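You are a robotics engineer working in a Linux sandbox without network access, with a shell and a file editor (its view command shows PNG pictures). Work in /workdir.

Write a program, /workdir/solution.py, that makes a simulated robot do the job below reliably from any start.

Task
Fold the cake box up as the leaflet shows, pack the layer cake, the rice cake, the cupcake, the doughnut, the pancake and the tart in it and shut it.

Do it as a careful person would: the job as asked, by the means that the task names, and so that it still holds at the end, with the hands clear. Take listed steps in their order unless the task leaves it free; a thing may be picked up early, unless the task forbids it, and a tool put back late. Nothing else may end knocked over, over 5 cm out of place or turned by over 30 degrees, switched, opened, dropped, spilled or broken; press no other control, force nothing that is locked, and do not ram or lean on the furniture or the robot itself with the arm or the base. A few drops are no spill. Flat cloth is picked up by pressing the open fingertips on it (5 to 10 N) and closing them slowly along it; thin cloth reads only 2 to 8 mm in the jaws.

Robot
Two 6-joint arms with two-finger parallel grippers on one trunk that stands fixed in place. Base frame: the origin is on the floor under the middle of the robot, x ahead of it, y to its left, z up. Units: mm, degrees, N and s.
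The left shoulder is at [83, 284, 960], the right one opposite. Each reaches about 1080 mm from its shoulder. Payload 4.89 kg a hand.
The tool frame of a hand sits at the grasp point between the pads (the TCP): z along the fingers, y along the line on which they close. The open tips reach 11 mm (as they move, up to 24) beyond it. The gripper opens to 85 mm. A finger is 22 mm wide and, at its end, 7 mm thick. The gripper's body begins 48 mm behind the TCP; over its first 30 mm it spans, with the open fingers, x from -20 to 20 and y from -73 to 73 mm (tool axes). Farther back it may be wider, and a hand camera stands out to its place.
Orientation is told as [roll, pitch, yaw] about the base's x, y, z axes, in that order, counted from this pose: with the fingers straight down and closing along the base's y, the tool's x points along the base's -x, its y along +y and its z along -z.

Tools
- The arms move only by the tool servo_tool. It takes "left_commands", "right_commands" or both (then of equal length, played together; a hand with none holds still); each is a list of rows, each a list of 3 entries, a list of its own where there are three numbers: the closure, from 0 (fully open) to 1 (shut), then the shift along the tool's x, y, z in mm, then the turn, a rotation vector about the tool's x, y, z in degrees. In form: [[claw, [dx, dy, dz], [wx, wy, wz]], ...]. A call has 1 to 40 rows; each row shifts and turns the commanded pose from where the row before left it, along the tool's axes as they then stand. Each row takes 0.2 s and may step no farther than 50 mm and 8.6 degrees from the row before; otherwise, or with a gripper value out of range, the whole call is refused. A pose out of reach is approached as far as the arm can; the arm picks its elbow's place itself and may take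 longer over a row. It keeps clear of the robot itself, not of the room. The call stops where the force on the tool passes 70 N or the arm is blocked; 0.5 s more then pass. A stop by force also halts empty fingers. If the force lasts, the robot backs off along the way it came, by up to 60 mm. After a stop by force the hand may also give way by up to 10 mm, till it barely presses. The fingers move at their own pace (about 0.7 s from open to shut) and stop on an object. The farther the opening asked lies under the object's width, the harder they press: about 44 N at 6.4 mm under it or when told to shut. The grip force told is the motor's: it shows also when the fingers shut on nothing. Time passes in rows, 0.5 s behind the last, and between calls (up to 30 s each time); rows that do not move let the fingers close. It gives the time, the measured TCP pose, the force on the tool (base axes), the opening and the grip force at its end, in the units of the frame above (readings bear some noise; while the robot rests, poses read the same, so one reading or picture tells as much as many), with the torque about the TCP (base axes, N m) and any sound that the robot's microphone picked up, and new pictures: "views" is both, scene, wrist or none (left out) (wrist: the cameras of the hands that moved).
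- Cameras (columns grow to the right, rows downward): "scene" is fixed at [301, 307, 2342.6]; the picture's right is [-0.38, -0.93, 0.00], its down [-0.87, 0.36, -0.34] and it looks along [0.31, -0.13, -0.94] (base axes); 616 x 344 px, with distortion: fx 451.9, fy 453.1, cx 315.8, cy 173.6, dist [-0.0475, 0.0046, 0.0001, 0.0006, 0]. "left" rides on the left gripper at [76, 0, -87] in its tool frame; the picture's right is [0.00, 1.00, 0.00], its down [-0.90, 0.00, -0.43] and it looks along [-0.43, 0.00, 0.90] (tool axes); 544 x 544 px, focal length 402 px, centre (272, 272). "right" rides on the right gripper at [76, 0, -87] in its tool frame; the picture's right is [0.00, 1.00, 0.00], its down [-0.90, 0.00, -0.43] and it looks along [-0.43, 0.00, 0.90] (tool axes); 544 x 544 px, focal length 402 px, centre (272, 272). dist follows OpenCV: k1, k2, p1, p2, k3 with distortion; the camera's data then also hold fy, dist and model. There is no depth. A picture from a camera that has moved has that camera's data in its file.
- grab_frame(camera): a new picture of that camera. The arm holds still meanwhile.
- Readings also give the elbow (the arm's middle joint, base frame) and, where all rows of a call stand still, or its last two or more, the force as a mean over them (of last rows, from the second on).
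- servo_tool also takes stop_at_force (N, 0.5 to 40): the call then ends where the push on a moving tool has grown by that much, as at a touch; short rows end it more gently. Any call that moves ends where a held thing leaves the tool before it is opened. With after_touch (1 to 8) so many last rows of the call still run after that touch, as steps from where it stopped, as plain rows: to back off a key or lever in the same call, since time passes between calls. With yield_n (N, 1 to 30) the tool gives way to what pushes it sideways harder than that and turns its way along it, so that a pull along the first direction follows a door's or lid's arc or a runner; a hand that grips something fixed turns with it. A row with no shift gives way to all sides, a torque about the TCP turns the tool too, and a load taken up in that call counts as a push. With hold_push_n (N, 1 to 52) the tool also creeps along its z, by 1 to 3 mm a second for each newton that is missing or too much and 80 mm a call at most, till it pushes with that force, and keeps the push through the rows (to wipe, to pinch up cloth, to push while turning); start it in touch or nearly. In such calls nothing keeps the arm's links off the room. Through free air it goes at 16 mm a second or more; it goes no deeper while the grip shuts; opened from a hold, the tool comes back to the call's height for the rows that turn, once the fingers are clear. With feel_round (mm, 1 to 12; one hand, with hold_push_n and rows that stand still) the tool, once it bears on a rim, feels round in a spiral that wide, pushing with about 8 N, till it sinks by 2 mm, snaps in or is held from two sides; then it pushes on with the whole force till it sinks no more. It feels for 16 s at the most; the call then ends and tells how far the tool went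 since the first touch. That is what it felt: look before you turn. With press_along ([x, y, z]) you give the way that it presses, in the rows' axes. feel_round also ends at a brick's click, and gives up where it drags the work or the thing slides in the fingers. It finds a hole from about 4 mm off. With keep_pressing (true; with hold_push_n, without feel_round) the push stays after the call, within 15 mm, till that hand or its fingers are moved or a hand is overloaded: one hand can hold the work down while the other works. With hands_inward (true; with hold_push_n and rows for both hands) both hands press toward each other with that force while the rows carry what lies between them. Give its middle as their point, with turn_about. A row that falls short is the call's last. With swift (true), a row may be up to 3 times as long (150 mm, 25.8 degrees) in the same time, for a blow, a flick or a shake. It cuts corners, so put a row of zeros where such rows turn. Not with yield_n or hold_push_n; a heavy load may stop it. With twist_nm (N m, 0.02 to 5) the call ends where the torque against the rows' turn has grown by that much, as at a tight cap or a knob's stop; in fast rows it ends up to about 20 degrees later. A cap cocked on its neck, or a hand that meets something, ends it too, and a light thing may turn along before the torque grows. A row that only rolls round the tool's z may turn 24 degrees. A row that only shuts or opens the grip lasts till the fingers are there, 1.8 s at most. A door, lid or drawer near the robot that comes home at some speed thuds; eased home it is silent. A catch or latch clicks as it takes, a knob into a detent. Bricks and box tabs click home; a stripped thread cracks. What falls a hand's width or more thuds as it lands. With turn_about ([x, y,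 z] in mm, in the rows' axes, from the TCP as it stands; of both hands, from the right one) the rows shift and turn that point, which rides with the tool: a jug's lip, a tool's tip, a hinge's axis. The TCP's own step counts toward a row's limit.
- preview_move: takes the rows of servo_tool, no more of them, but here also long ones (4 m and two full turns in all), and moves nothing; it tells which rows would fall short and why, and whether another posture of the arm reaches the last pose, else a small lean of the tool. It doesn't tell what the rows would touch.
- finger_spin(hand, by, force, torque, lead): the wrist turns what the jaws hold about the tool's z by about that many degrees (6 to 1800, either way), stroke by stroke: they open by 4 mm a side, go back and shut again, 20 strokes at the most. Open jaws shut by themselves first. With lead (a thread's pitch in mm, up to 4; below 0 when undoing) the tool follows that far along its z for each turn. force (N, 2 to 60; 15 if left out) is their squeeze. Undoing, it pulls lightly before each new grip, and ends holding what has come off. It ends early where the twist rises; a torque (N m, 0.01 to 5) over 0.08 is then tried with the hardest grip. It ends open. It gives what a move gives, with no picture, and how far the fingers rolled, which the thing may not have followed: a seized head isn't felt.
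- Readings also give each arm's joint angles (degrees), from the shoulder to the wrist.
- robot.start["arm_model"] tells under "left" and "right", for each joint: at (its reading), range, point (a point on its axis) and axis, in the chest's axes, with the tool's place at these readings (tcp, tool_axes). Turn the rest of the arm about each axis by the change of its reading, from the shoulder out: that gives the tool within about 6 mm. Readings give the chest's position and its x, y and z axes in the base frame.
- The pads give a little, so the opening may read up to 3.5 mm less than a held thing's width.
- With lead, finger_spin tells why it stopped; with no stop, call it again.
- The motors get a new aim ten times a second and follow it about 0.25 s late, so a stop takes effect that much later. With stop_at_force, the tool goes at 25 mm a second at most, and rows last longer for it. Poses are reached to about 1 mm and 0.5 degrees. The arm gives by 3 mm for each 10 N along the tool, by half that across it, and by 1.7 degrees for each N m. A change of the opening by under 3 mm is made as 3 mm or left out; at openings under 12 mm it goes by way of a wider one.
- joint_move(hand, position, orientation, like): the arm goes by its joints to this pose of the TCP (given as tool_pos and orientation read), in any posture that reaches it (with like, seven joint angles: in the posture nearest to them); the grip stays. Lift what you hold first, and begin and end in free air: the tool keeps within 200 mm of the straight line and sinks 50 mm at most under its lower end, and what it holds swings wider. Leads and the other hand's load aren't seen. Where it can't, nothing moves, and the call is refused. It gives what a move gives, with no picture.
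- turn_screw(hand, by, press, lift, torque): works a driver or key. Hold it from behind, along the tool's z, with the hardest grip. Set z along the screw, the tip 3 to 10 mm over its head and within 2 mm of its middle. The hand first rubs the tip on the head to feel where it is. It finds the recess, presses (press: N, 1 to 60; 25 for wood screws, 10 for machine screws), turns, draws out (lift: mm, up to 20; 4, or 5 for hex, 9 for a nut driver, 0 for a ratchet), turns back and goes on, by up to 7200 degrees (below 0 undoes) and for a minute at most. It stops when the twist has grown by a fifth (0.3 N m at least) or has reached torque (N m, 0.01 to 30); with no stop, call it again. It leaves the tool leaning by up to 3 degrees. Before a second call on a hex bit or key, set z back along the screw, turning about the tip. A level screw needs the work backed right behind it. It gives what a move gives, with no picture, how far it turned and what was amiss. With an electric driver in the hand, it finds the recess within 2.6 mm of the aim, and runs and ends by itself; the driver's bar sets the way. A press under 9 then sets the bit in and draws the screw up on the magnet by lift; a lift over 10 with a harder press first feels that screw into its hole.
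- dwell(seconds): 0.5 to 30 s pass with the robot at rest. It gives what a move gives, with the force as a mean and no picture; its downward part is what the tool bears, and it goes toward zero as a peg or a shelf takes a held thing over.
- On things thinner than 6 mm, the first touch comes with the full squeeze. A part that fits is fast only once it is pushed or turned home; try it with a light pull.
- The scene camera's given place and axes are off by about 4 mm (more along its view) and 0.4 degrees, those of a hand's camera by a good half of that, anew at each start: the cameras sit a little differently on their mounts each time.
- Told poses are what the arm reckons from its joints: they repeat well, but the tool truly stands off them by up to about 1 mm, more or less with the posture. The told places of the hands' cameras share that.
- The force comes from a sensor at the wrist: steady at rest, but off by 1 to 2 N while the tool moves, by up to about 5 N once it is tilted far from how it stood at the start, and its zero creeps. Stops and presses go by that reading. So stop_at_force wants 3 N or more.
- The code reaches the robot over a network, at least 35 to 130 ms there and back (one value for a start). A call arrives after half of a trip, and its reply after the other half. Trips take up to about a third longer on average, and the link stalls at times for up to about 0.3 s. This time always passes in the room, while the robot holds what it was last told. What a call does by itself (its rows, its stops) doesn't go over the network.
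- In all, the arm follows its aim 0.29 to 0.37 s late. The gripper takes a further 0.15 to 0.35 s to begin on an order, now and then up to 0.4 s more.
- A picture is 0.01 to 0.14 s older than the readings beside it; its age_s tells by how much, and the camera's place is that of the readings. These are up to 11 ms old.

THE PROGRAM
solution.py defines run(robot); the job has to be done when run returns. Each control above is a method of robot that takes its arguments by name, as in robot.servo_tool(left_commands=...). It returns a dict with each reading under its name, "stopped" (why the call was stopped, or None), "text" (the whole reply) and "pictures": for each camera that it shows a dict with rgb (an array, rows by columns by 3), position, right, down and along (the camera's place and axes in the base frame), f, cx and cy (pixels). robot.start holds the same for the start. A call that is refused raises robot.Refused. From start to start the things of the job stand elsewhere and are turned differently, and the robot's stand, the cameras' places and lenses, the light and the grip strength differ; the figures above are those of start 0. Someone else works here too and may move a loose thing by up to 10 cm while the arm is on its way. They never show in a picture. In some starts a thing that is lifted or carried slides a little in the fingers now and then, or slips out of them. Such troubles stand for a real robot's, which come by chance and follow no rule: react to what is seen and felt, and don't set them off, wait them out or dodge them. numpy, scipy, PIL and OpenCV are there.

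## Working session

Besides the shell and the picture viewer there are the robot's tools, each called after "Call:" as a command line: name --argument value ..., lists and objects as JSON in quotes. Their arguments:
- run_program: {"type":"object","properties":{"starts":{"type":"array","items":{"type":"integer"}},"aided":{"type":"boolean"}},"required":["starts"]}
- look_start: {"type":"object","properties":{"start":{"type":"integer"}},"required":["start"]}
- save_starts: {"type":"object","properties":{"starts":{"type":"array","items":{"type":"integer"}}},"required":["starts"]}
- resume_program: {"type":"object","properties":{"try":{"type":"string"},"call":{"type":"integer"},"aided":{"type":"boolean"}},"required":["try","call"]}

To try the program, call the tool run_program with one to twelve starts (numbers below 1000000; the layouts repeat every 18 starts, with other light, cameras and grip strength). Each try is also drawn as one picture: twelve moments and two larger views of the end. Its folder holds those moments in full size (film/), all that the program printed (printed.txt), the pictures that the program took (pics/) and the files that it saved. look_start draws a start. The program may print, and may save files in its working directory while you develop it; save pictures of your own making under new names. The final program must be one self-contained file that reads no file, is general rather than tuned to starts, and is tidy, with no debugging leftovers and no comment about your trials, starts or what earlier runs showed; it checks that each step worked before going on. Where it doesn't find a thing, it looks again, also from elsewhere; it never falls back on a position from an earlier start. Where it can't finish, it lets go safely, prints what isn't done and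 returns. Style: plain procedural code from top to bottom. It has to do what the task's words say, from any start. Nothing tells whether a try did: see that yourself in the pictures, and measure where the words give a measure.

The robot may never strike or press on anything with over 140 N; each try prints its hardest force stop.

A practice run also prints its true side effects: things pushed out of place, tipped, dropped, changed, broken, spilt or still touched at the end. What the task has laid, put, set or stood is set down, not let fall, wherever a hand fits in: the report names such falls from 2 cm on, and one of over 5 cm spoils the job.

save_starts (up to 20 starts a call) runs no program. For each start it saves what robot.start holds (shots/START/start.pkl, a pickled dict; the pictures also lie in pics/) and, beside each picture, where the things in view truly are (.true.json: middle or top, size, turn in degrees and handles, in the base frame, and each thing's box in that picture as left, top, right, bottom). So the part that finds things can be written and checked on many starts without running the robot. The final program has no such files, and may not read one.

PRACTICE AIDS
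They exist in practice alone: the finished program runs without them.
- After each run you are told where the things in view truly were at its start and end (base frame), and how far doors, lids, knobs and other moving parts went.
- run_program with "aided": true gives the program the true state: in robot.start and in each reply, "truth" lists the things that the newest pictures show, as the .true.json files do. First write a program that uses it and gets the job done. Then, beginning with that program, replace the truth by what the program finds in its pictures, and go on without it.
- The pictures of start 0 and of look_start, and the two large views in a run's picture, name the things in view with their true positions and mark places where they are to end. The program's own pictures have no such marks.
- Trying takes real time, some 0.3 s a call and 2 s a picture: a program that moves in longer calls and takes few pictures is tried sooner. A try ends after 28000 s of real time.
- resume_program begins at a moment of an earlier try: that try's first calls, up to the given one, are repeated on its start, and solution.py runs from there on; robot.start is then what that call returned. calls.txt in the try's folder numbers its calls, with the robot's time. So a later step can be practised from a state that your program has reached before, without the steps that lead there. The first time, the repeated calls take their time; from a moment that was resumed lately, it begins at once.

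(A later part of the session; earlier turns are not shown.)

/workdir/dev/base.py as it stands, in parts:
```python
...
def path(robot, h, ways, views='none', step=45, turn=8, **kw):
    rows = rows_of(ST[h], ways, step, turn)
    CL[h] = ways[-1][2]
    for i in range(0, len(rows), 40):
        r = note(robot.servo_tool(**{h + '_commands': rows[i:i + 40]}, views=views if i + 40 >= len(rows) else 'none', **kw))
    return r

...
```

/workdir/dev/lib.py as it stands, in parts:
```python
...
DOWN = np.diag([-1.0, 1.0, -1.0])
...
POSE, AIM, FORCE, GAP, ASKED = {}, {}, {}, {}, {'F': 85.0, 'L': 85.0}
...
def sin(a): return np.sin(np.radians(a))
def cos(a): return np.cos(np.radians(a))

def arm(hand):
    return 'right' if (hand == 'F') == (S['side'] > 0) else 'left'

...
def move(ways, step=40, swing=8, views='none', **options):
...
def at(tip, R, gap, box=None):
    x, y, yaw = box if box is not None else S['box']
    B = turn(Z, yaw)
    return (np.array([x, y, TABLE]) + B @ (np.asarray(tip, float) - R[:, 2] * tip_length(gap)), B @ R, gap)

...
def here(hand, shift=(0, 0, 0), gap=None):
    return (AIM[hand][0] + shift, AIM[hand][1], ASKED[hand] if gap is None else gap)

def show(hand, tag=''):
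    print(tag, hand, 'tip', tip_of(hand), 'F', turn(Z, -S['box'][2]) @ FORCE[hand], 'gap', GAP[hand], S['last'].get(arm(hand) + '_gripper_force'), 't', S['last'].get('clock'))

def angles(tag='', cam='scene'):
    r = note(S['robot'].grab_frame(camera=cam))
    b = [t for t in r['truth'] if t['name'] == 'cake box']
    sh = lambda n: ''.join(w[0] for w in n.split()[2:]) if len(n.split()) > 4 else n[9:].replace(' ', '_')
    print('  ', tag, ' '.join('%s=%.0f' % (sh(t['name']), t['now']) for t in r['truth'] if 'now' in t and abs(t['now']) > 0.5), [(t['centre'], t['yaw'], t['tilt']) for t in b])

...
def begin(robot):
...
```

View /workdir/pics/cakes.png

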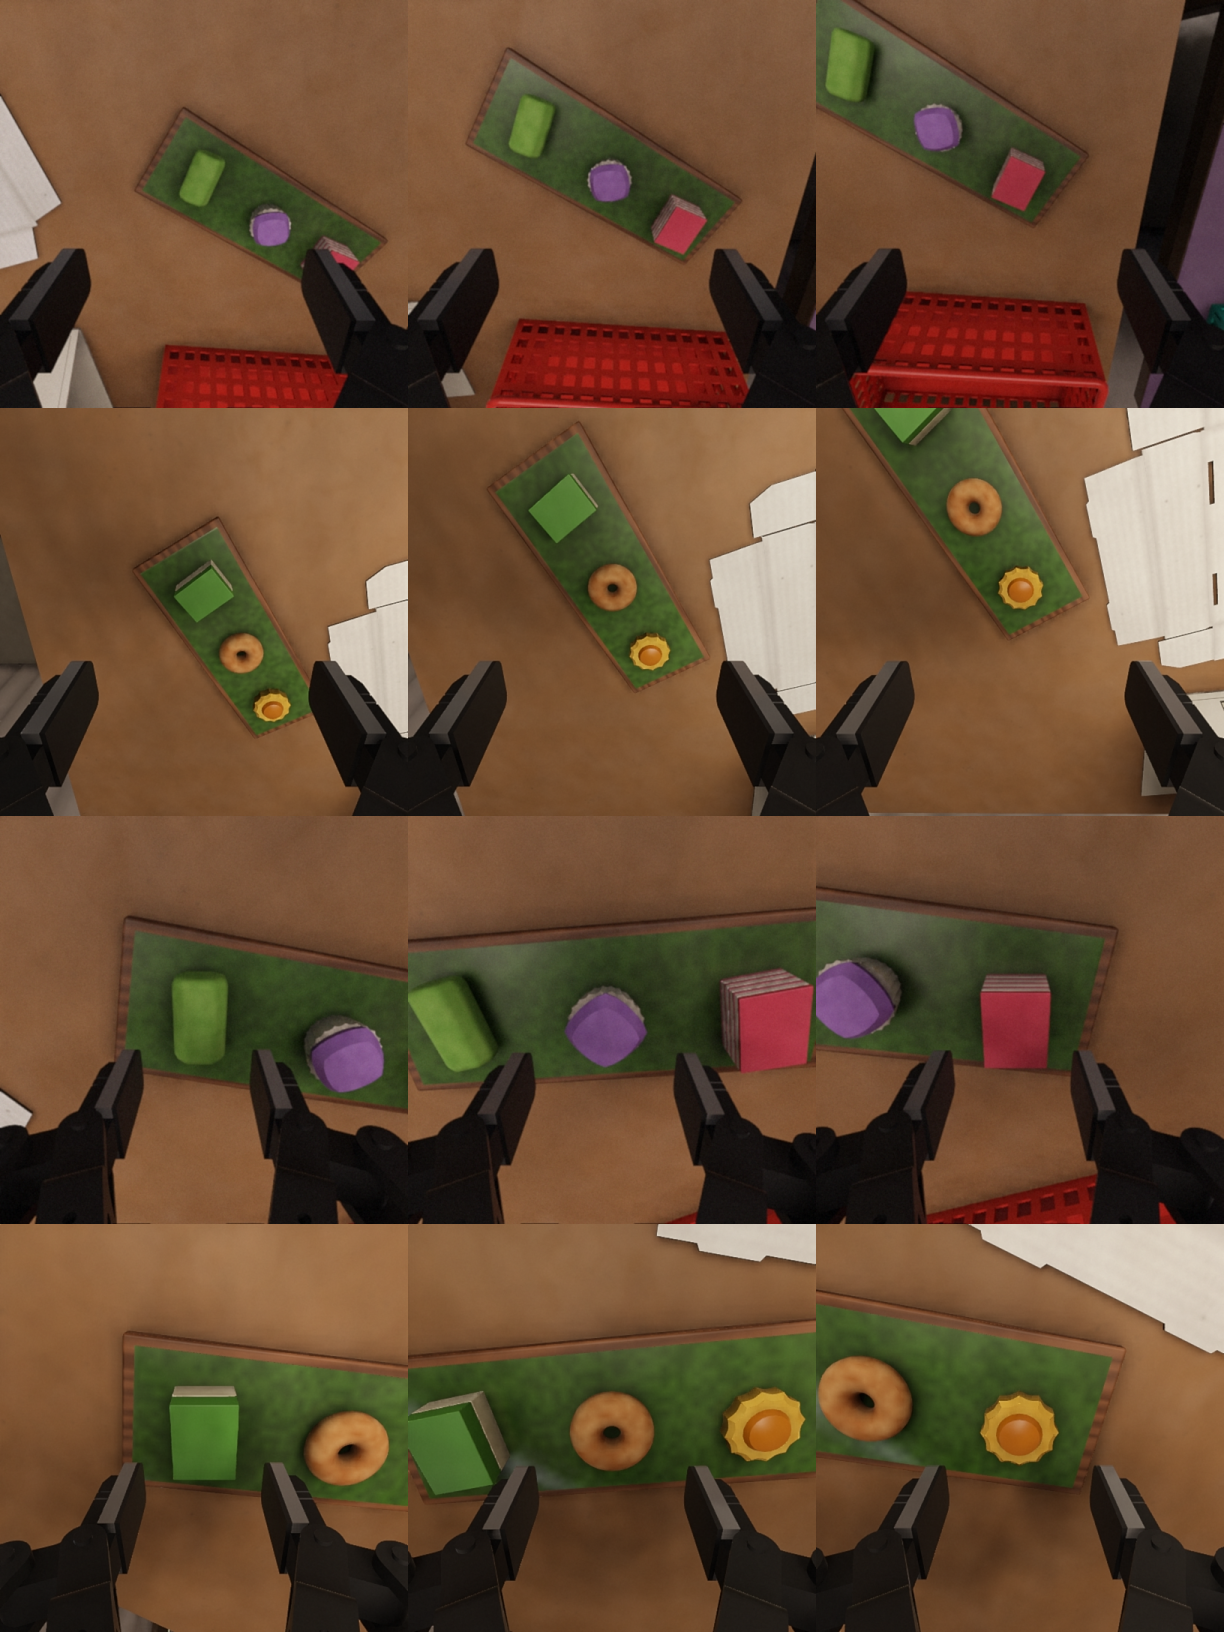

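```bash
cd /workdir; tail -22 runs/023_start0/printed.txt | cut -c1-170; tail -22 runs/023_start0/calls.txt | tr '\n' ';'; echo; sed -n '/^def run/,$p' runs/023_start0/solution.py; sed -n '/^def run/,$p' runs/025_start0/solution.py; cat runs/020_start0/printed.txt | cut -c1-150 | tail -32
```

```text
95 F tip [  0.7 -42.4  55.4] F [-0.2 -7.3 12. ] gap 0.0 34.9 t 151.0
    inner_wall=12 wall_top=67 front_wall=96 lbe=92 rfe=137 right_side=80 left_side=73 [([661.0, 20.0, 741.0], -5.0, 0)]
115 F tip [  0.8 -41.3  54.3] F [ -4.6 -15.5  36.2] gap 0.0 33.8 t 152.7
    inner_wall=12 wall_top=68 front_wall=96 lbe=92 rfe=139 right_side=81 left_side=73 [([661.0, 20.0, 741.0], -5.0, 0)]
125 F tip [  0.7 -41.9  53.5] F [ -6.5 -10.6  44.1] gap 0.0 34.2 t 153.9
    inner_wall=13 wall_top=69 front_wall=96 lbe=92 rfe=140 right_side=82 left_side=73 [([661.0, 20.0, 741.0], -5.0, 0)]
free F tip [  -0.5 -125.4   80.8] F [ 0.4  0.1 -0.4] gap 0.0 34.6 t 161.5
    inner_wall=2 wall_top=40 front_wall=54 lbe=92 right_side=84 left_side=74 rfe=88 [([661.0, 20.0, 741.0], -5.0, 0)]
straddle F tip [  0.  -63.   35.9] F [ 0.5 -6.4  2.7] gap 56.5 2.8 t 169.1
    wall_top=71 front_wall=91 inner_wall=11 rfe=99 lbe=92 right_side=86 left_side=74 [([661.0, 20.0, 741.0], -5.0, 0)]
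   ! stopped in row 6 (right hand): the held thing left the tool; the commanded pose is now the measured one
   ! stopped in row 5 (right hand): the held thing left the tool; the commanded pose is now the measured one
   ! stopped in row 3 (right hand): the held thing left the tool; the commanded pose is now the measured one
125 F tip [  0.2 -64.2  22.5] F [-0.4 -1.2  1.6] gap 42.8 1.2 t 177.0
    wall_top=97 front_wall=90 inner_wall=21 rfe=90 lbe=92 right_side=91 left_side=74 [([662.0, 20.0, 741.0], -5.0, 0)]
150 F tip [  0.2 -70.8  18.2] F [ 1.1 -1.1  2. ] gap 27.4 3.7 t 178.7
    wall_top=99 front_wall=90 inner_wall=48 rfe=90 lbe=92 right_side=91 left_side=74 [([662.0, 20.0, 741.0], -5.0, 0)]
165 F tip [  0.2 -73.4  17.7] F [1.1 1.6 3.9] gap 22.0 15.7 t 180.7
    wall_top=99 front_wall=90 inner_wall=58 rfe=90 lbe=92 right_side=91 left_side=74 [([662.0, 20.0, 741.0], -5.0, 0)]
180 F tip [  0.2 -74.2  19.1] F [0.2 6.5 6.2] gap 20.9 36.9 t 182.2
    wall_top=98 inner_wall=61 front_wall=89 rfe=90 lbe=92 right_side=91 left_side=74 [([662.0, 20.0, 741.0], -5.0, 0)]
   open wall_top=97 inner_wall=61 front_wall=89 rfe=90 lbe=92 right_side=91 left_side=74 [([662.0, 20.0, 741.0], -5.0, 0)]
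75 152.8 s grab_frame;76 153.9 s servo_tool;77 154.0 s grab_frame;78 157.6 s dwell;79 161.5 s servo_tool;80 161.6 s grab_frame;81 163.9 s servo_tool;82 169.1 s servo_tool;83 169.2 s grab_frame;84 171.8 s servo_tool;85 174.1 s servo_tool;86 176.1 s servo_tool;87 177.0 s servo_tool;88 177.1 s grab_frame;89 178.7 s servo_tool;90 178.7 s grab_frame;91 180.7 s servo_tool;92 180.8 s grab_frame;93 182.2 s servo_tool;94 182.2 s grab_frame;95 184.8 s servo_tool;96 184.9 s grab_frame;
def run(robot):
    begin(robot)
    sides_and_ears()
    true_box()
    raise_front()
    roll_front()
    move({'F': [here('F', gap=20)] * 4}); angles('open', cam=arm('F'))
def run(robot):
    begin(robot)
    ASKED['F'] = 7.5
    move({'L': [here('L', (0, 0, 25)), here('L', (0, 20, 60))]})
    angles(cam=arm('F'))
    move({'L': [at((55, -10, 65), leaning('L', 35, 90), 30)]}, views='wrist')
    R = leaning('L', 25, 0)
    spot = lambda y, z, back=0: at(np.array([75, y, z]) - back * R[:, 2], R, 0)
    move({'L': [spot(-75, 65, 60)]})
    for y in (-87, -84, -81, -78, -75, -72, -69):
        move({'L': [spot(y, 64)]}, step=8)
        move({'L': [spot(y, 44)]}, step=2, stop_at_force=4); show('L', y)
    move({'L': [spot(-75, 64)]}, step=8)
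    for z in (52, 46, 40, 34):
        move({'L': [spot(-75, z)] * 3}, step=4); show('L', 'press'); angles(cam=arm('F'))
    for g in (11, 14):
        move({'F': [here('F', gap=g)] * 5}); show('F'); show('L'); angles(cam=arm('F'))
    move({'L': [spot(-75, 64)]}, step=8)
    move({'F': [here('F', gap=30)] * 4}); angles('open', cam=arm('F'))
45 F tip [ -1.  -60.5  81. ] F [-0.1 -3.4  3.3] gap 0.0 35.4 t 196.0
    inner_wall=13 wall_top=23 front_wall=93 rbe=86 lbe=80 lfe=109 right_side=81 [([665.0, 5.0, 741.0], 2.0, 0)]
75 F tip [ -0.7 -48.6  66.3] F [ 1.  -0.7  3.8] gap 0.0 35.0 t 198.0
    inner_wall=13 wall_top=53 front_wall=92 rbe=86 lbe=80 lfe=105 rfe=105 [([665.0, 5.0, 741.0], 2.0, 0)]
95 F tip [ -0.5 -39.   55. ] F [ 1.6 -3.6  6.4] gap 0.0 34.0 t 200.1
    inner_wall=38 wall_top=51 front_wall=92 rbe=86 lbe=80 lfe=102 rfe=102 [([665.0, 5.0, 741.0], 2.0, 0)]
115 F tip [  0.2 -36.2  46.7] F [-1.2 -3.4 13.5] gap 0.0 35.5 t 201.8
    inner_wall=66 wall_top=37 front_wall=91 rbe=86 lbe=80 lfe=99 rfe=99 [([665.0, 5.0, 741.0], 2.0, 0)]
free F tip [  -1.6 -127.3   80.1] F [ 0.1  0.2 -0.9] gap 0.0 34.9 t 209.4
    inner_wall=36 wall_top=26 rbe=86 lbe=80 front_wall=52 right_side=83 left_side=83 [([665.0, 5.0, 741.0], 2.0, 0)]
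straddle F tip [  0.1 -62.8  37.4] F [-1.  -2.8  0.9] gap 56.9 0.5 t 216.4
    wall_top=40 inner_wall=50 front_wall=87 lfe=90 rfe=90 rbe=86 lbe=80 [([665.0, 5.0, 741.0], 2.0, 0)]
   ! stopped in row 5 (right hand): the held thing left the tool; the commanded pose is now the measured one
125 F tip [ -0.2 -64.1  26.1] F [0.2 1.3 2. ] gap 42.5 1.5 t 220.5
    wall_top=42 inner_wall=81 front_wall=87 lfe=89 rfe=89 rbe=86 lbe=80 [([665.0, 5.0, 741.0], 2.0, 0)]
150 F tip [ -0.  -68.2  22.9] F [-1.4  4.   9.7] gap 30.2 14.1 t 222.1
    wall_top=39 inner_wall=102 front_wall=88 lfe=89 rfe=89 rbe=86 lbe=80 [([666.0, 5.0, 741.0], 2.0, 0)]
   ! stopped in row 3 (right hand): the held thing left the tool; the commanded pose is now the measured one
165 F tip [ -0.1 -73.4  17.8] F [ 1.  -2.7  1.5] gap 19.1 6.3 t 226.0
    wall_top=48 inner_wall=113 front_wall=89 lfe=90 rfe=90 rbe=86 lbe=80 [([666.0, 5.0, 741.0], 2.0, 0)]
180 F tip [  0.2 -77.8  16.2] F [ 1.4 -2.   0.5] gap 9.7 14.4 t 227.6
    wall_top=57 inner_wall=122 front_wall=91 lfe=90 rfe=90 rbe=86 lbe=80 [([666.0, 5.0, 741.0], 2.0, 0)]
down F tip [  0.2 -77.9  15.9] F [-0.3 -2.7  7.6] gap 9.4 8.5 t 229.7
    inner_wall=120 wall_top=60 front_wall=90 lfe=90 rfe=90 rbe=86 lbe=80 [([666.0, 5.0, 741.0], 2.0, 0)]
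down F tip [  0.7 -78.3  14.5] F [-1.  -3.2 10.9] gap 9.4 8.5 t 231.2
    inner_wall=119 wall_top=60 front_wall=90 lfe=90 rfe=90 rbe=86 lbe=80 [([666.0, 5.0, 741.0], 2.0, 0)]
down F tip [  0.9 -77.9  11.9] F [-0.7 -3.5 11. ] gap 9.4 9.1 t 232.6
    inner_wall=119 front_wall=90 wall_top=60 lfe=90 rfe=90 rbe=86 lbe=80 [([666.0, 5.0, 741.0], 2.0, 0)]
down F tip [  0.9 -78.    8.5] F [ 1.4 -3.6 11.6] gap 9.4 9.7 t 234.0
    inner_wall=119 front_wall=90 wall_top=60 lfe=90 rfe=90 rbe=86 lbe=80 [([666.0, 5.0, 741.0], 2.0, 0)]
   open inner_wall=110 wall_top=49 front_wall=89 lfe=90 rfe=90 rbe=86 lbe=80 [([666.0, 5.0, 741.0], 2.0, 0)]
   up rbe=86 inner_wall=69 lbe=80 wall_top=34 right_side=83 left_side=83 front_wall=52 [([666.0, 5.0, 741.0], 2.0, 0)]
```

```bash
cd /workdir; cat > dev/run1.py <<'EOF'

def run(robot):
    begin(robot)
    ASKED['F'] = 8
    show('F')
    for i in range(4):
        move({'F': [here('F', (0, -1.5, 3), gap=8)] * 3}); show('F', 'up'); angles(cam=arm('F'))
    move({'F': [at((-35, -78, 26), DOWN, 8)] * 3}); show('F', 'mid'); angles(cam=arm('F'))
    for i in range(4):
        move({'F': [here('F', (0, 0, -3), gap=8)] * 3}); show('F', 'down'); angles(cam=arm('F'))
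    for g in (11, 14, 25):
        move({'F': [here('F', gap=g)] * 5}); show('F'); angles(cam=arm('F'))
EOF
cat dev/lib.py dev/steps.py dev/run1.py > solution.py
```

```text
(no output)
```

Call:
resume_program --try "runs/023_start0" --call 94 --aided true

```text
start 0: the program ran to its end; ended at 203 s after 24 calls; force stops 0; side effects: kuih box is still touched; picture: runs/040_start0/film.png
truly, at the start (base frame, mm): cake box middle [842.0, 8.0, 741.0], turned 17.0 degrees; layer cake middle [879.0, 631.0, 765.0], turned 155.0 degrees; cake box inside top [841.0, 10.0, 743.0], turned 17.0 degrees; rice cake middle [758.0, -331.0, 765.0], turned -52.0 degrees; cupcake middle [831.0, 561.0, 767.0], turned 143.0 degrees; doughnut middle [833.0, -290.0, 760.0], turned -64.0 degrees; pancake middle [782.0, 491.0, 761.0], turned 158.0 degrees; tart middle [908.0, -250.0, 761.0], turned -49.0 degrees; cake box lid flap middle [751.0, 297.0, 741.0], turned to 0.0 degrees (shut 90.0, open 0.0); cake box left lid wing middle [674.0, 175.0, 741.0], turned to 0.0 degrees (shut 90.0, open 0.0); cake box lid middle [780.0, 205.0, 741.0], turned to 0.0 degrees (shut 90.0, open 0.0); leaf board middle [831.0, 561.0, 745.0], turned 148.0 degrees; cake box right lid wing middle [885.0, 241.0, 741.0], turned to 0.0 degrees (shut 90.0, open 0.0); cake box left back ear middle [695.0, 72.0, 741.0], turned to 0.0 degrees (shut 90.0, open 0.0); cake box back wall middle [810.0, 109.0, 741.0], turned to -0.0 degrees (shut 90.0, open 0.0)
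truly, at the end (base frame, mm): cake box middle [651.0, 16.0, 741.0], turned -12.0 degrees; layer cake middle [879.0, 631.0, 765.0], turned 155.0 degrees; cake box inside top [652.0, 18.0, 743.0], turned -12.0 degrees; rice cake middle [758.0, -331.0, 765.0], turned -52.0 degrees; cupcake middle [831.0, 561.0, 767.0], turned 143.0 degrees; doughnut middle [833.0, -290.0, 760.0], turned -64.0 degrees; pancake middle [782.0, 491.0, 761.0], turned 158.0 degrees; tart middle [908.0, -250.0, 761.0], turned -49.0 degrees; cake box wall top middle [636.0, -61.0, 790.0], turned to 80.8 degrees (shut 90.0, open 0.0); cake box inner wall middle [636.0, -57.0, 767.0], turned to 98.2 degrees (shut 90.0, open 0.0); cake box front wall middle [635.0, -64.0, 766.0], turned to 89.5 degrees (shut 90.0, open 0.0); cake box back wall middle [673.0, 120.0, 742.0], turned to 0.0 degrees (shut 90.0, open 0.0); cake box right side middle [746.0, -3.0, 766.0], turned to 91.0 degrees (shut 90.0, open 0.0); cake box left back ear middle [591.0, 108.0, 772.0], turned to 91.6 degrees (shut 90.0, open 0.0); cake box left side middle [550.0, 37.0, 765.0], turned to 73.8 degrees (shut 90.0, open 0.0); cake box left front ear middle [513.0, -58.0, 759.0], turned to -39.0 degrees (shut 90.0, open 0.0)
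truly, parts that move: cake box lid flap turns from 90 (shut) to 0 (open) degrees: 0 at the start, 0 to 0 on the way, 0 at the end; cake box left lid wing turns from 90 (shut) to 0 (open) degrees: 0 at the start, 0 to 0 on the way, 0 at the end; cake box lid turns from 90 (shut) to 0 (open) degrees: 0 at the start, 0 to 0 on the way, -0 at the end; cake box right lid wing turns from 90 (shut) to 0 (open) degrees: 0 at the start, 0 to 0 on the way, 0 at the end; cake box left back ear turns from 90 (shut) to 0 (open) degrees: 0 at the start, -70.2 to 172 on the way, 91.6 at the end; cake box back wall turns from 90 (shut) to 0 (open) degrees: -0 at the start, -0 to 0.5 on the way, 0 at the end; cake box right front ear turns from 90 (shut) to 0 (open) degrees: -0 at the start, -68.9 to 167.3 on the way, 89.6 at the end; cake box inner wall turns from 90 (shut) to 0 (open) degrees: 0 at the start, 0 to 109.3 on the way, 98.2 at the end
 F tip [ -0.8 -73.6  18.8] F [-0.1  6.6  6.8] gap 20.9 37.0 t 182.2
up F tip [ -0.7 -74.   18.8] F [ 2.7 10.2 -0.5] gap 20.5 36.3 t 183.6
    wall_top=97 inner_wall=63 front_wall=89 rfe=90 lbe=92 right_side=91 left_side=74 [([662.0, 19.0, 741.0], -5.0, 0)]
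up F tip [ -0.5 -74.9  19.2] F [ 2.2 12.9 -6.5] gap 20.5 34.6 t 185.0
    wall_top=95 inner_wall=65 front_wall=89 rfe=90 lbe=92 right_side=91 left_side=74 [([662.0, 18.0, 741.0], -5.0, 0)]
up F tip [ -0.3 -80.1  21.4] F [ 1.1  3.9 -6.6] gap 11.5 17.5 t 187.2
    wall_top=70 inner_wall=107 front_wall=90 rfe=90 lbe=92 right_side=91 left_side=74 [([662.0, 17.0, 741.0], -5.0, 0)]
up F tip [ -0.7 -81.2  21.5] F [  3.6   7.2 -11.3] gap 9.7 9.3 t 188.6
    wall_top=71 inner_wall=109 front_wall=90 rfe=90 lbe=92 right_side=91 left_side=74 [([662.0, 17.0, 741.0], -5.0, 0)]
mid F tip [-29.5 -81.7  24.4] F [16.5 -3.4 -4. ] gap 11.5 16.6 t 190.1
    wall_top=73 inner_wall=107 front_wall=90 rfe=90 right_side=91 lbe=92 left_side=74 [([651.0, 16.0, 741.0], -11.0, 0)]
down F tip [-29.7 -81.6  24.4] F [14.  -5.9  2.7] gap 11.5 17.1 t 191.5
    wall_top=74 inner_wall=107 front_wall=90 rfe=90 right_side=91 lbe=92 left_side=74 [([651.0, 16.0, 741.0], -11.0, 0)]
down F tip [-29.8 -81.6  24.3] F [12.2 -7.4  9.7] gap 11.5 17.2 t 192.9
    wall_top=74 inner_wall=106 front_wall=90 rfe=90 right_side=91 lbe=92 left_side=74 [([651.0, 16.0, 741.0], -12.0, 0)]
down F tip [-29.9 -81.4  24. ] F [11.6 -5.4 15.1] gap 11.5 17.2 t 194.3
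    wall_top=77 inner_wall=103 front_wall=90 rfe=90 right_side=91 lbe=92 left_side=74 [([651.0, 16.0, 741.0], -12.0, 0)]
   ! heard: click, click
down F tip [-30.3 -81.1  22.2] F [ 6.9 -6.  19.9] gap 11.9 17.5 t 195.8
    wall_top=80 inner_wall=101 front_wall=90 rfe=90 right_side=91 lbe=92 left_side=74 [([651.0, 16.0, 741.0], -12.0, 0)]
 F tip [-30.4 -81.2  21.6] F [ 0.1 -0.6  0.2] gap 11.9 2.0 t 199.3
    wall_top=81 inner_wall=100 front_wall=90 rfe=90 right_side=91 lbe=92 left_side=74 [([651.0, 16.0, 741.0], -12.0, 0)]
 F tip [-30.1 -81.5  22.2] F [ 0.3  0.3 -0.1] gap 14.4 0.1 t 201.1
    wall_top=81 inner_wall=98 front_wall=90 rfe=90 right_side=91 lbe=92 left_side=74 [([651.0, 16.0, 741.0], -12.0, 0)]
 F tip [-30.2 -81.   21.8] F [ 0.2  0.1 -0.2] gap 24.5 0.0 t 203.4
    wall_top=81 inner_wall=98 front_wall=90 rfe=90 right_side=91 lbe=92 left_side=74 [([651.0, 16.0, 741.0], -12.0, 0)]
```

```bash
cd /workdir; cat runs/040_start0/printed.txt | cut -c1-170 | head -12
```

```text
 F tip [ -0.8 -73.6  18.8] F [-0.1  6.6  6.8] gap 20.9 37.0 t 182.2
up F tip [ -0.7 -74.   18.8] F [ 2.7 10.2 -0.5] gap 20.5 36.3 t 183.6
    wall_top=97 inner_wall=63 front_wall=89 rfe=90 lbe=92 right_side=91 left_side=74 [([662.0, 19.0, 741.0], -5.0, 0)]
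up F tip [ -0.5 -74.9  19.2] F [ 2.2 12.9 -6.5] gap 20.5 34.6 t 185.0
    wall_top=95 inner_wall=65 front_wall=89 rfe=90 lbe=92 right_side=91 left_side=74 [([662.0, 18.0, 741.0], -5.0, 0)]
up F tip [ -0.3 -80.1  21.4] F [ 1.1  3.9 -6.6] gap 11.5 17.5 t 187.2
    wall_top=70 inner_wall=107 front_wall=90 rfe=90 lbe=92 right_side=91 left_side=74 [([662.0, 17.0, 741.0], -5.0, 0)]
up F tip [ -0.7 -81.2  21.5] F [  3.6   7.2 -11.3] gap 9.7 9.3 t 188.6
    wall_top=71 inner_wall=109 front_wall=90 rfe=90 lbe=92 right_side=91 left_side=74 [([662.0, 17.0, 741.0], -5.0, 0)]
mid F tip [-29.5 -81.7  24.4] F [16.5 -3.4 -4. ] gap 11.5 16.6 t 190.1
    wall_top=73 inner_wall=107 front_wall=90 rfe=90 right_side=91 lbe=92 left_side=74 [([651.0, 16.0, 741.0], -11.0, 0)]
down F tip [-29.7 -81.6  24.4] F [14.  -5.9  2.7] gap 11.5 17.1 t 191.5
```

```bash
cd /workdir
python - <<'EOF'
import pickle,json,glob,numpy as np
s=pickle.load(open('shots/0/start.pkl','rb'))
print(json.dumps(s['arm_model']['left'],default=lambda a:a.tolist()))
for n in range(18):
    T={}
    for f in glob.glob(f'shots/{n}/pics/*.true.json'):
        for t in json.load(open(f))['things']:
            T[t['name']]=t
    out=[]
    for k in ('layer cake','cupcake','pancake','rice cake','doughnut','tart'):
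        t=T.get(k)
        out.append('%s -'%k[:3] if t is None else '%s %4d %4d %4d'%(k[:3],t['centre'][0],t['centre'][1],(t['yaw']+90)%180-90))
    sizes={tuple(T[k]['size']) for k in ('layer cake','cupcake','pancake','rice cake','doughnut','tart','cake box') if k in T}
    print(n,' | '.join(out), len(sizes), sum(sum(z) for z in sizes), T['cake box']['foot_top_z'] if 'cake box' in T else None)
EOF
```

```text
{"at": [-9.56, 6.81, 0.0, 99.35, 106.13, 90.05, -9.51], "range": [[-170.0, 170.0], [-95.0, 112.0], [0.0, 0.0], [2.0, 164.0], [-66.0, 273.0], [-170.0, 170.0], [-175.0, 175.0]], "point": [[60.0, 420.0, 0.0], [82.9, 283.9, 0.0], [82.9, 283.9, 0.0], [110.8, 421.5, 422.0], [482.1, 484.0, 312.9], [503.2, 358.7, 312.9], [601.8, 375.4, 212.9]], "axis": [[0.0, 0.0, -1.0], [-0.166, 0.9861, 0.0], [0.0, 0.0, 0.0], [-0.166, 0.9861, 0.0], [0.166, -0.9861, 0.0], [0.9861, 0.166, -0.0004], [0.0006, -0.0008, 1.0]], "slides": [false, false, false, false, false, false, false], "tcp": [601.7, 375.5, 70.8], "tool_axes": [[-1.0, -0.0007, 0.0006], [-0.0007, 1.0, 0.0008], [-0.0006, 0.0008, -1.0]]}
0 lay  879  631  -25 | cup  831  561  -37 | pan  782  491  -22 | ric  758 -331  -52 | dou  833 -290  -64 | tar  908 -250  -49 6 918.0 [740.0, 743.0]
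1 lay  862  413   65 | cup  792  461   53 | pan  722  510   68 | ric  798 -318  -73 | dou  882 -307  -85 | tar  967 -296  -70 6 918.0 [740.0, 743.0]
2 lay  810  428  -34 | cup  868  490  -46 | pan  927  552  -31 | ric  746 -427  -20 | dou  788 -353  -32 | tar  829 -278  -17 6 918.0 [740.0, 743.0]
3 lay  772  440   51 | cup  828  376   39 | pan  885  312   54 | ric  963 -575   41 | dou  918 -502   29 | tar  874 -430   44 6 918.0 [740.0, 743.0]
4 lay  756  562   47 | cup  807  494   35 | pan  858  426   50 | ric  827 -518    7 | dou  831 -433   -5 | tar  834 -348   10 6 918.0 [740.0, 743.0]
5 lay  885  280   73 | cup  809  318   61 | pan  733  357   76 | ric  805 -437  -86 | dou  890 -446   82 | tar  975 -455  -83 6 918.0 [740.0, 743.0]
6 lay  711  414  -85 | cup  796  407   83 | pan  881  401  -82 | ric  755 -373   27 | dou  781 -455   15 | tar  807 -536   30 6 918.0 [740.0, 743.0]
7 lay  757  322   11 | cup  755  407   -1 | pan  752  493   14 | ric  911 -385  -23 | dou  864 -457  -35 | tar  818 -528  -20 6 918.0 [740.0, 743.0]
8 lay  799  515   12 | cup  803  430    0 | pan  807  345   15 | ric  879 -502   12 | dou  876 -417    0 | tar  873 -332   15 6 918.0 [740.0, 743.0]
9 lay  928  481  -54 | cup  851  443  -66 | pan  775  405  -51 | ric  860 -359  -31 | dou  804 -424  -43 | tar  748 -488  -28 6 918.0 [740.0, 743.0]
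10 lay  949  456   67 | cup  878  502   55 | pan  806  548   70 | ric  774 -281  -84 | dou  859 -287   84 | tar  943 -293  -81 6 918.0 [740.0, 743.0]
11 lay  748  389   66 | cup  819  342   54 | pan  889  294   69 | ric  804 -566   22 | dou  786 -483   10 | tar  768 -400   25 6 918.0 [740.0, 743.0]
12 lay  779  330  -80 | cup  864  330   88 | pan  950  330  -77 | ric  744 -498   73 | dou  820 -536   61 | tar  897 -573   76 6 918.0 [740.0, 743.0]
13 lay  727  442   38 | cup  768  367   26 | pan  808  292   41 | ric 1038 -536  -60 | dou  959 -566  -72 | tar  879 -596  -57 6 918.0 [740.0, 743.0]
14 lay  751  419  -31 | cup  807  483  -43 | pan  862  548  -28 | ric  829 -448  -17 | dou  867 -372  -29 | tar  905 -295  -14 6 918.0 [740.0, 743.0]
15 lay  873  461  -74 | cup  788  451  -86 | pan  703  442  -71 | ric  837 -469   47 | dou  785 -401   35 | tar  733 -334   50 6 918.0 [740.0, 743.0]
16 lay  873  411   -8 | cup  899  492  -20 | pan  925  573   -5 | ric  876 -476  -12 | dou  907 -397  -24 | tar  938 -318   -9 6 918.0 [740.0, 743.0]
17 lay  880  560  -42 | cup  813  508  -54 | pan  746  455  -39 | ric  865 -367   13 | dou  869 -452    1 | tar  874 -537   16 6 918.0 [740.0, 743.0]
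```

```bash
cd /workdir; python - <<'EOF'
import cv2,glob,numpy as np
ims=[]
for n in range(18):
    for c in ('right','left'):
        ims.append(cv2.resize(cv2.imread(f'shots/{n}/pics/000_{c}.png'),(240,240),interpolation=cv2.INTER_AREA))
cv2.imwrite('pics/m.png',np.vstack([np.hstack(ims[i:i+6]) for i in range(0,36,6)]))
EOF
```

```text
(no output)
```

View /workdir/pics/m.png

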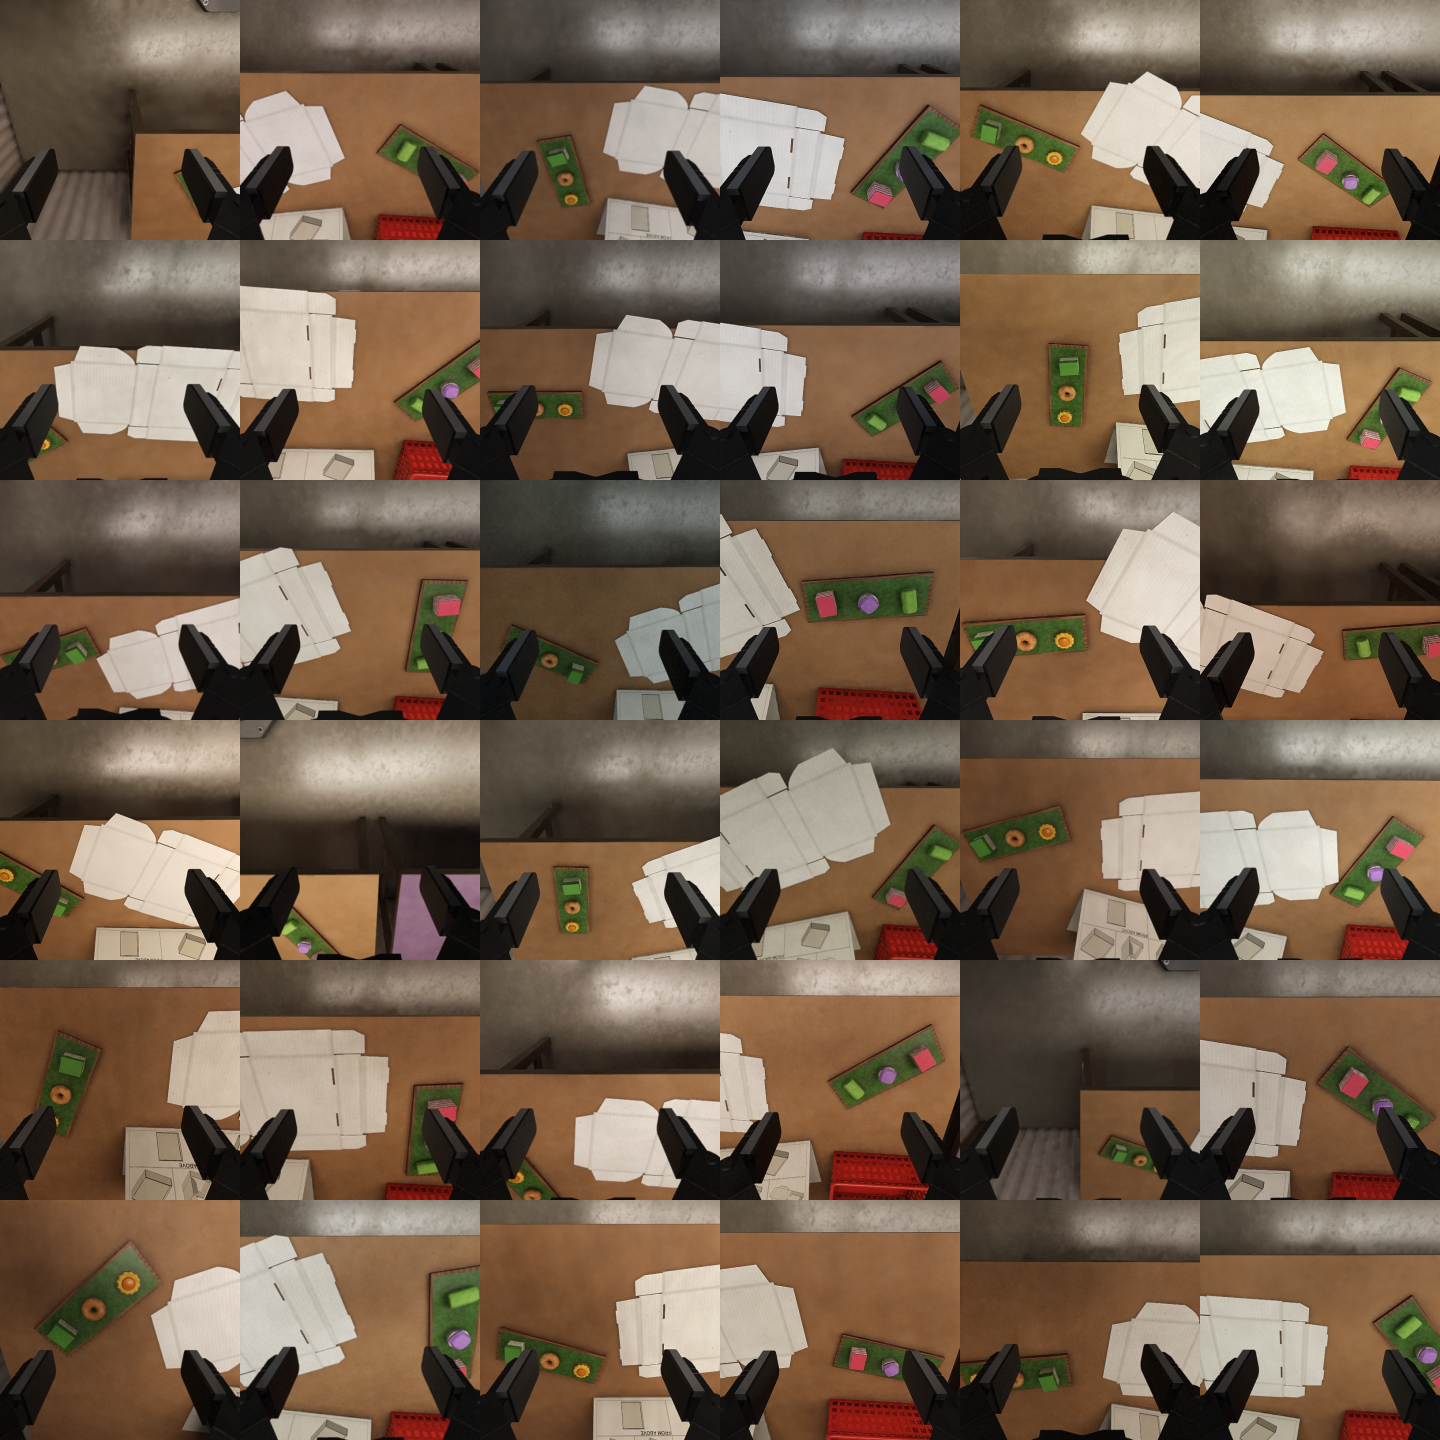

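```bash
cd /workdir; cat > dev/data.py <<'EOF'
import pickle, json, glob, numpy as np, cv2
def load(n):
    s = pickle.load(open(f'/workdir/shots/{n}/start.pkl', 'rb'))
    T = {}
    for f in glob.glob(f'/workdir/shots/{n}/pics/*.true.json'):
        for t in json.load(open(f))['things']:
            T[t['name']] = t
    return s, T
def project(p, pts):
    d = pts - p['position']
    z = d @ p['along']
    return np.stack([p['cx'] + p['f'] * (d @ p['right']) / z, p['cy'] + p['f'] * (d @ p['down']) / z], -1)
def runpic(path):
    p = json.load(open(path[:-4] + '.json'))
    p = {k: np.array(v) if isinstance(v, list) else v for k, v in p.items()}
    p['rgb'] = cv2.imread(path)[..., ::-1].copy()
    return p
EOF
python - <<'EOF'
import sys; sys.path.insert(0,'dev')
from data import *
xs=np.arange(-165,165,0.5); ys=np.arange(-205,345,0.5)
Y,X=np.meshgrid(ys,xs)
views=[]
for n in range(18):
    s,T=load(n); b=T['cake box']; a=np.radians(b['yaw'])
    W=np.stack([b['centre'][0]+X*np.cos(a)-Y*np.sin(a), b['centre'][1]+X*np.sin(a)+Y*np.cos(a), X*0+743],-1)
    for c in ('left','right'):
        p=s['pictures'][c]; uv=project(p,W).astype(np.float32)
        im=cv2.remap(p['rgb'],uv[...,0],uv[...,1],cv2.INTER_CUBIC)
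        ok=(im.max(-1)>45).mean()
        views.append((ok,n,c,im))
        print(n,c,round(ok,2),b['yaw'],end='; ')
d={(n,c):im for ok,n,c,im in views}
cv2.imwrite('pics/m.png',np.vstack([d[(4,'right')],d[(12,'left')]])[...,::-1])
EOF
```

```text
0 left 0.43 17.0; 0 right 0.02 17.0; 1 left 0.44 169.0; 1 right 0.57 169.0; 2 left 0.27 154.0; 2 right 0.53 154.0; 3 left 0.52 176.0; 3 right 0.76 176.0; 4 left 0.36 171.0; 4 right 0.62 171.0; 5 left 0.64 10.0; 5 right 0.36 10.0; 6 left 0.42 -161.0; 6 right 0.63 -161.0; 7 left 0.29 -159.0; 7 right 0.44 -159.0; 8 left 0.5 156.0; 8 right 0.41 156.0; 9 left 0.0 158.0; 9 right 0.8 158.0; 10 left 0.81 23.0; 10 right 0.38 23.0; 11 left 0.64 5.0; 11 right 0.49 5.0; 12 left 0.56 -179.0; 12 right 0.31 -179.0; 13 left 0.23 175.0; 13 right 0.54 175.0; 14 left 0.39 170.0; 14 right 0.02 170.0; 15 left 0.42 -161.0; 15 right 0.33 -161.0; 16 left 0.37 7.0; 16 right 0.45 7.0; 17 left 0.52 176.0; 17 right 0.34 176.0; 
```

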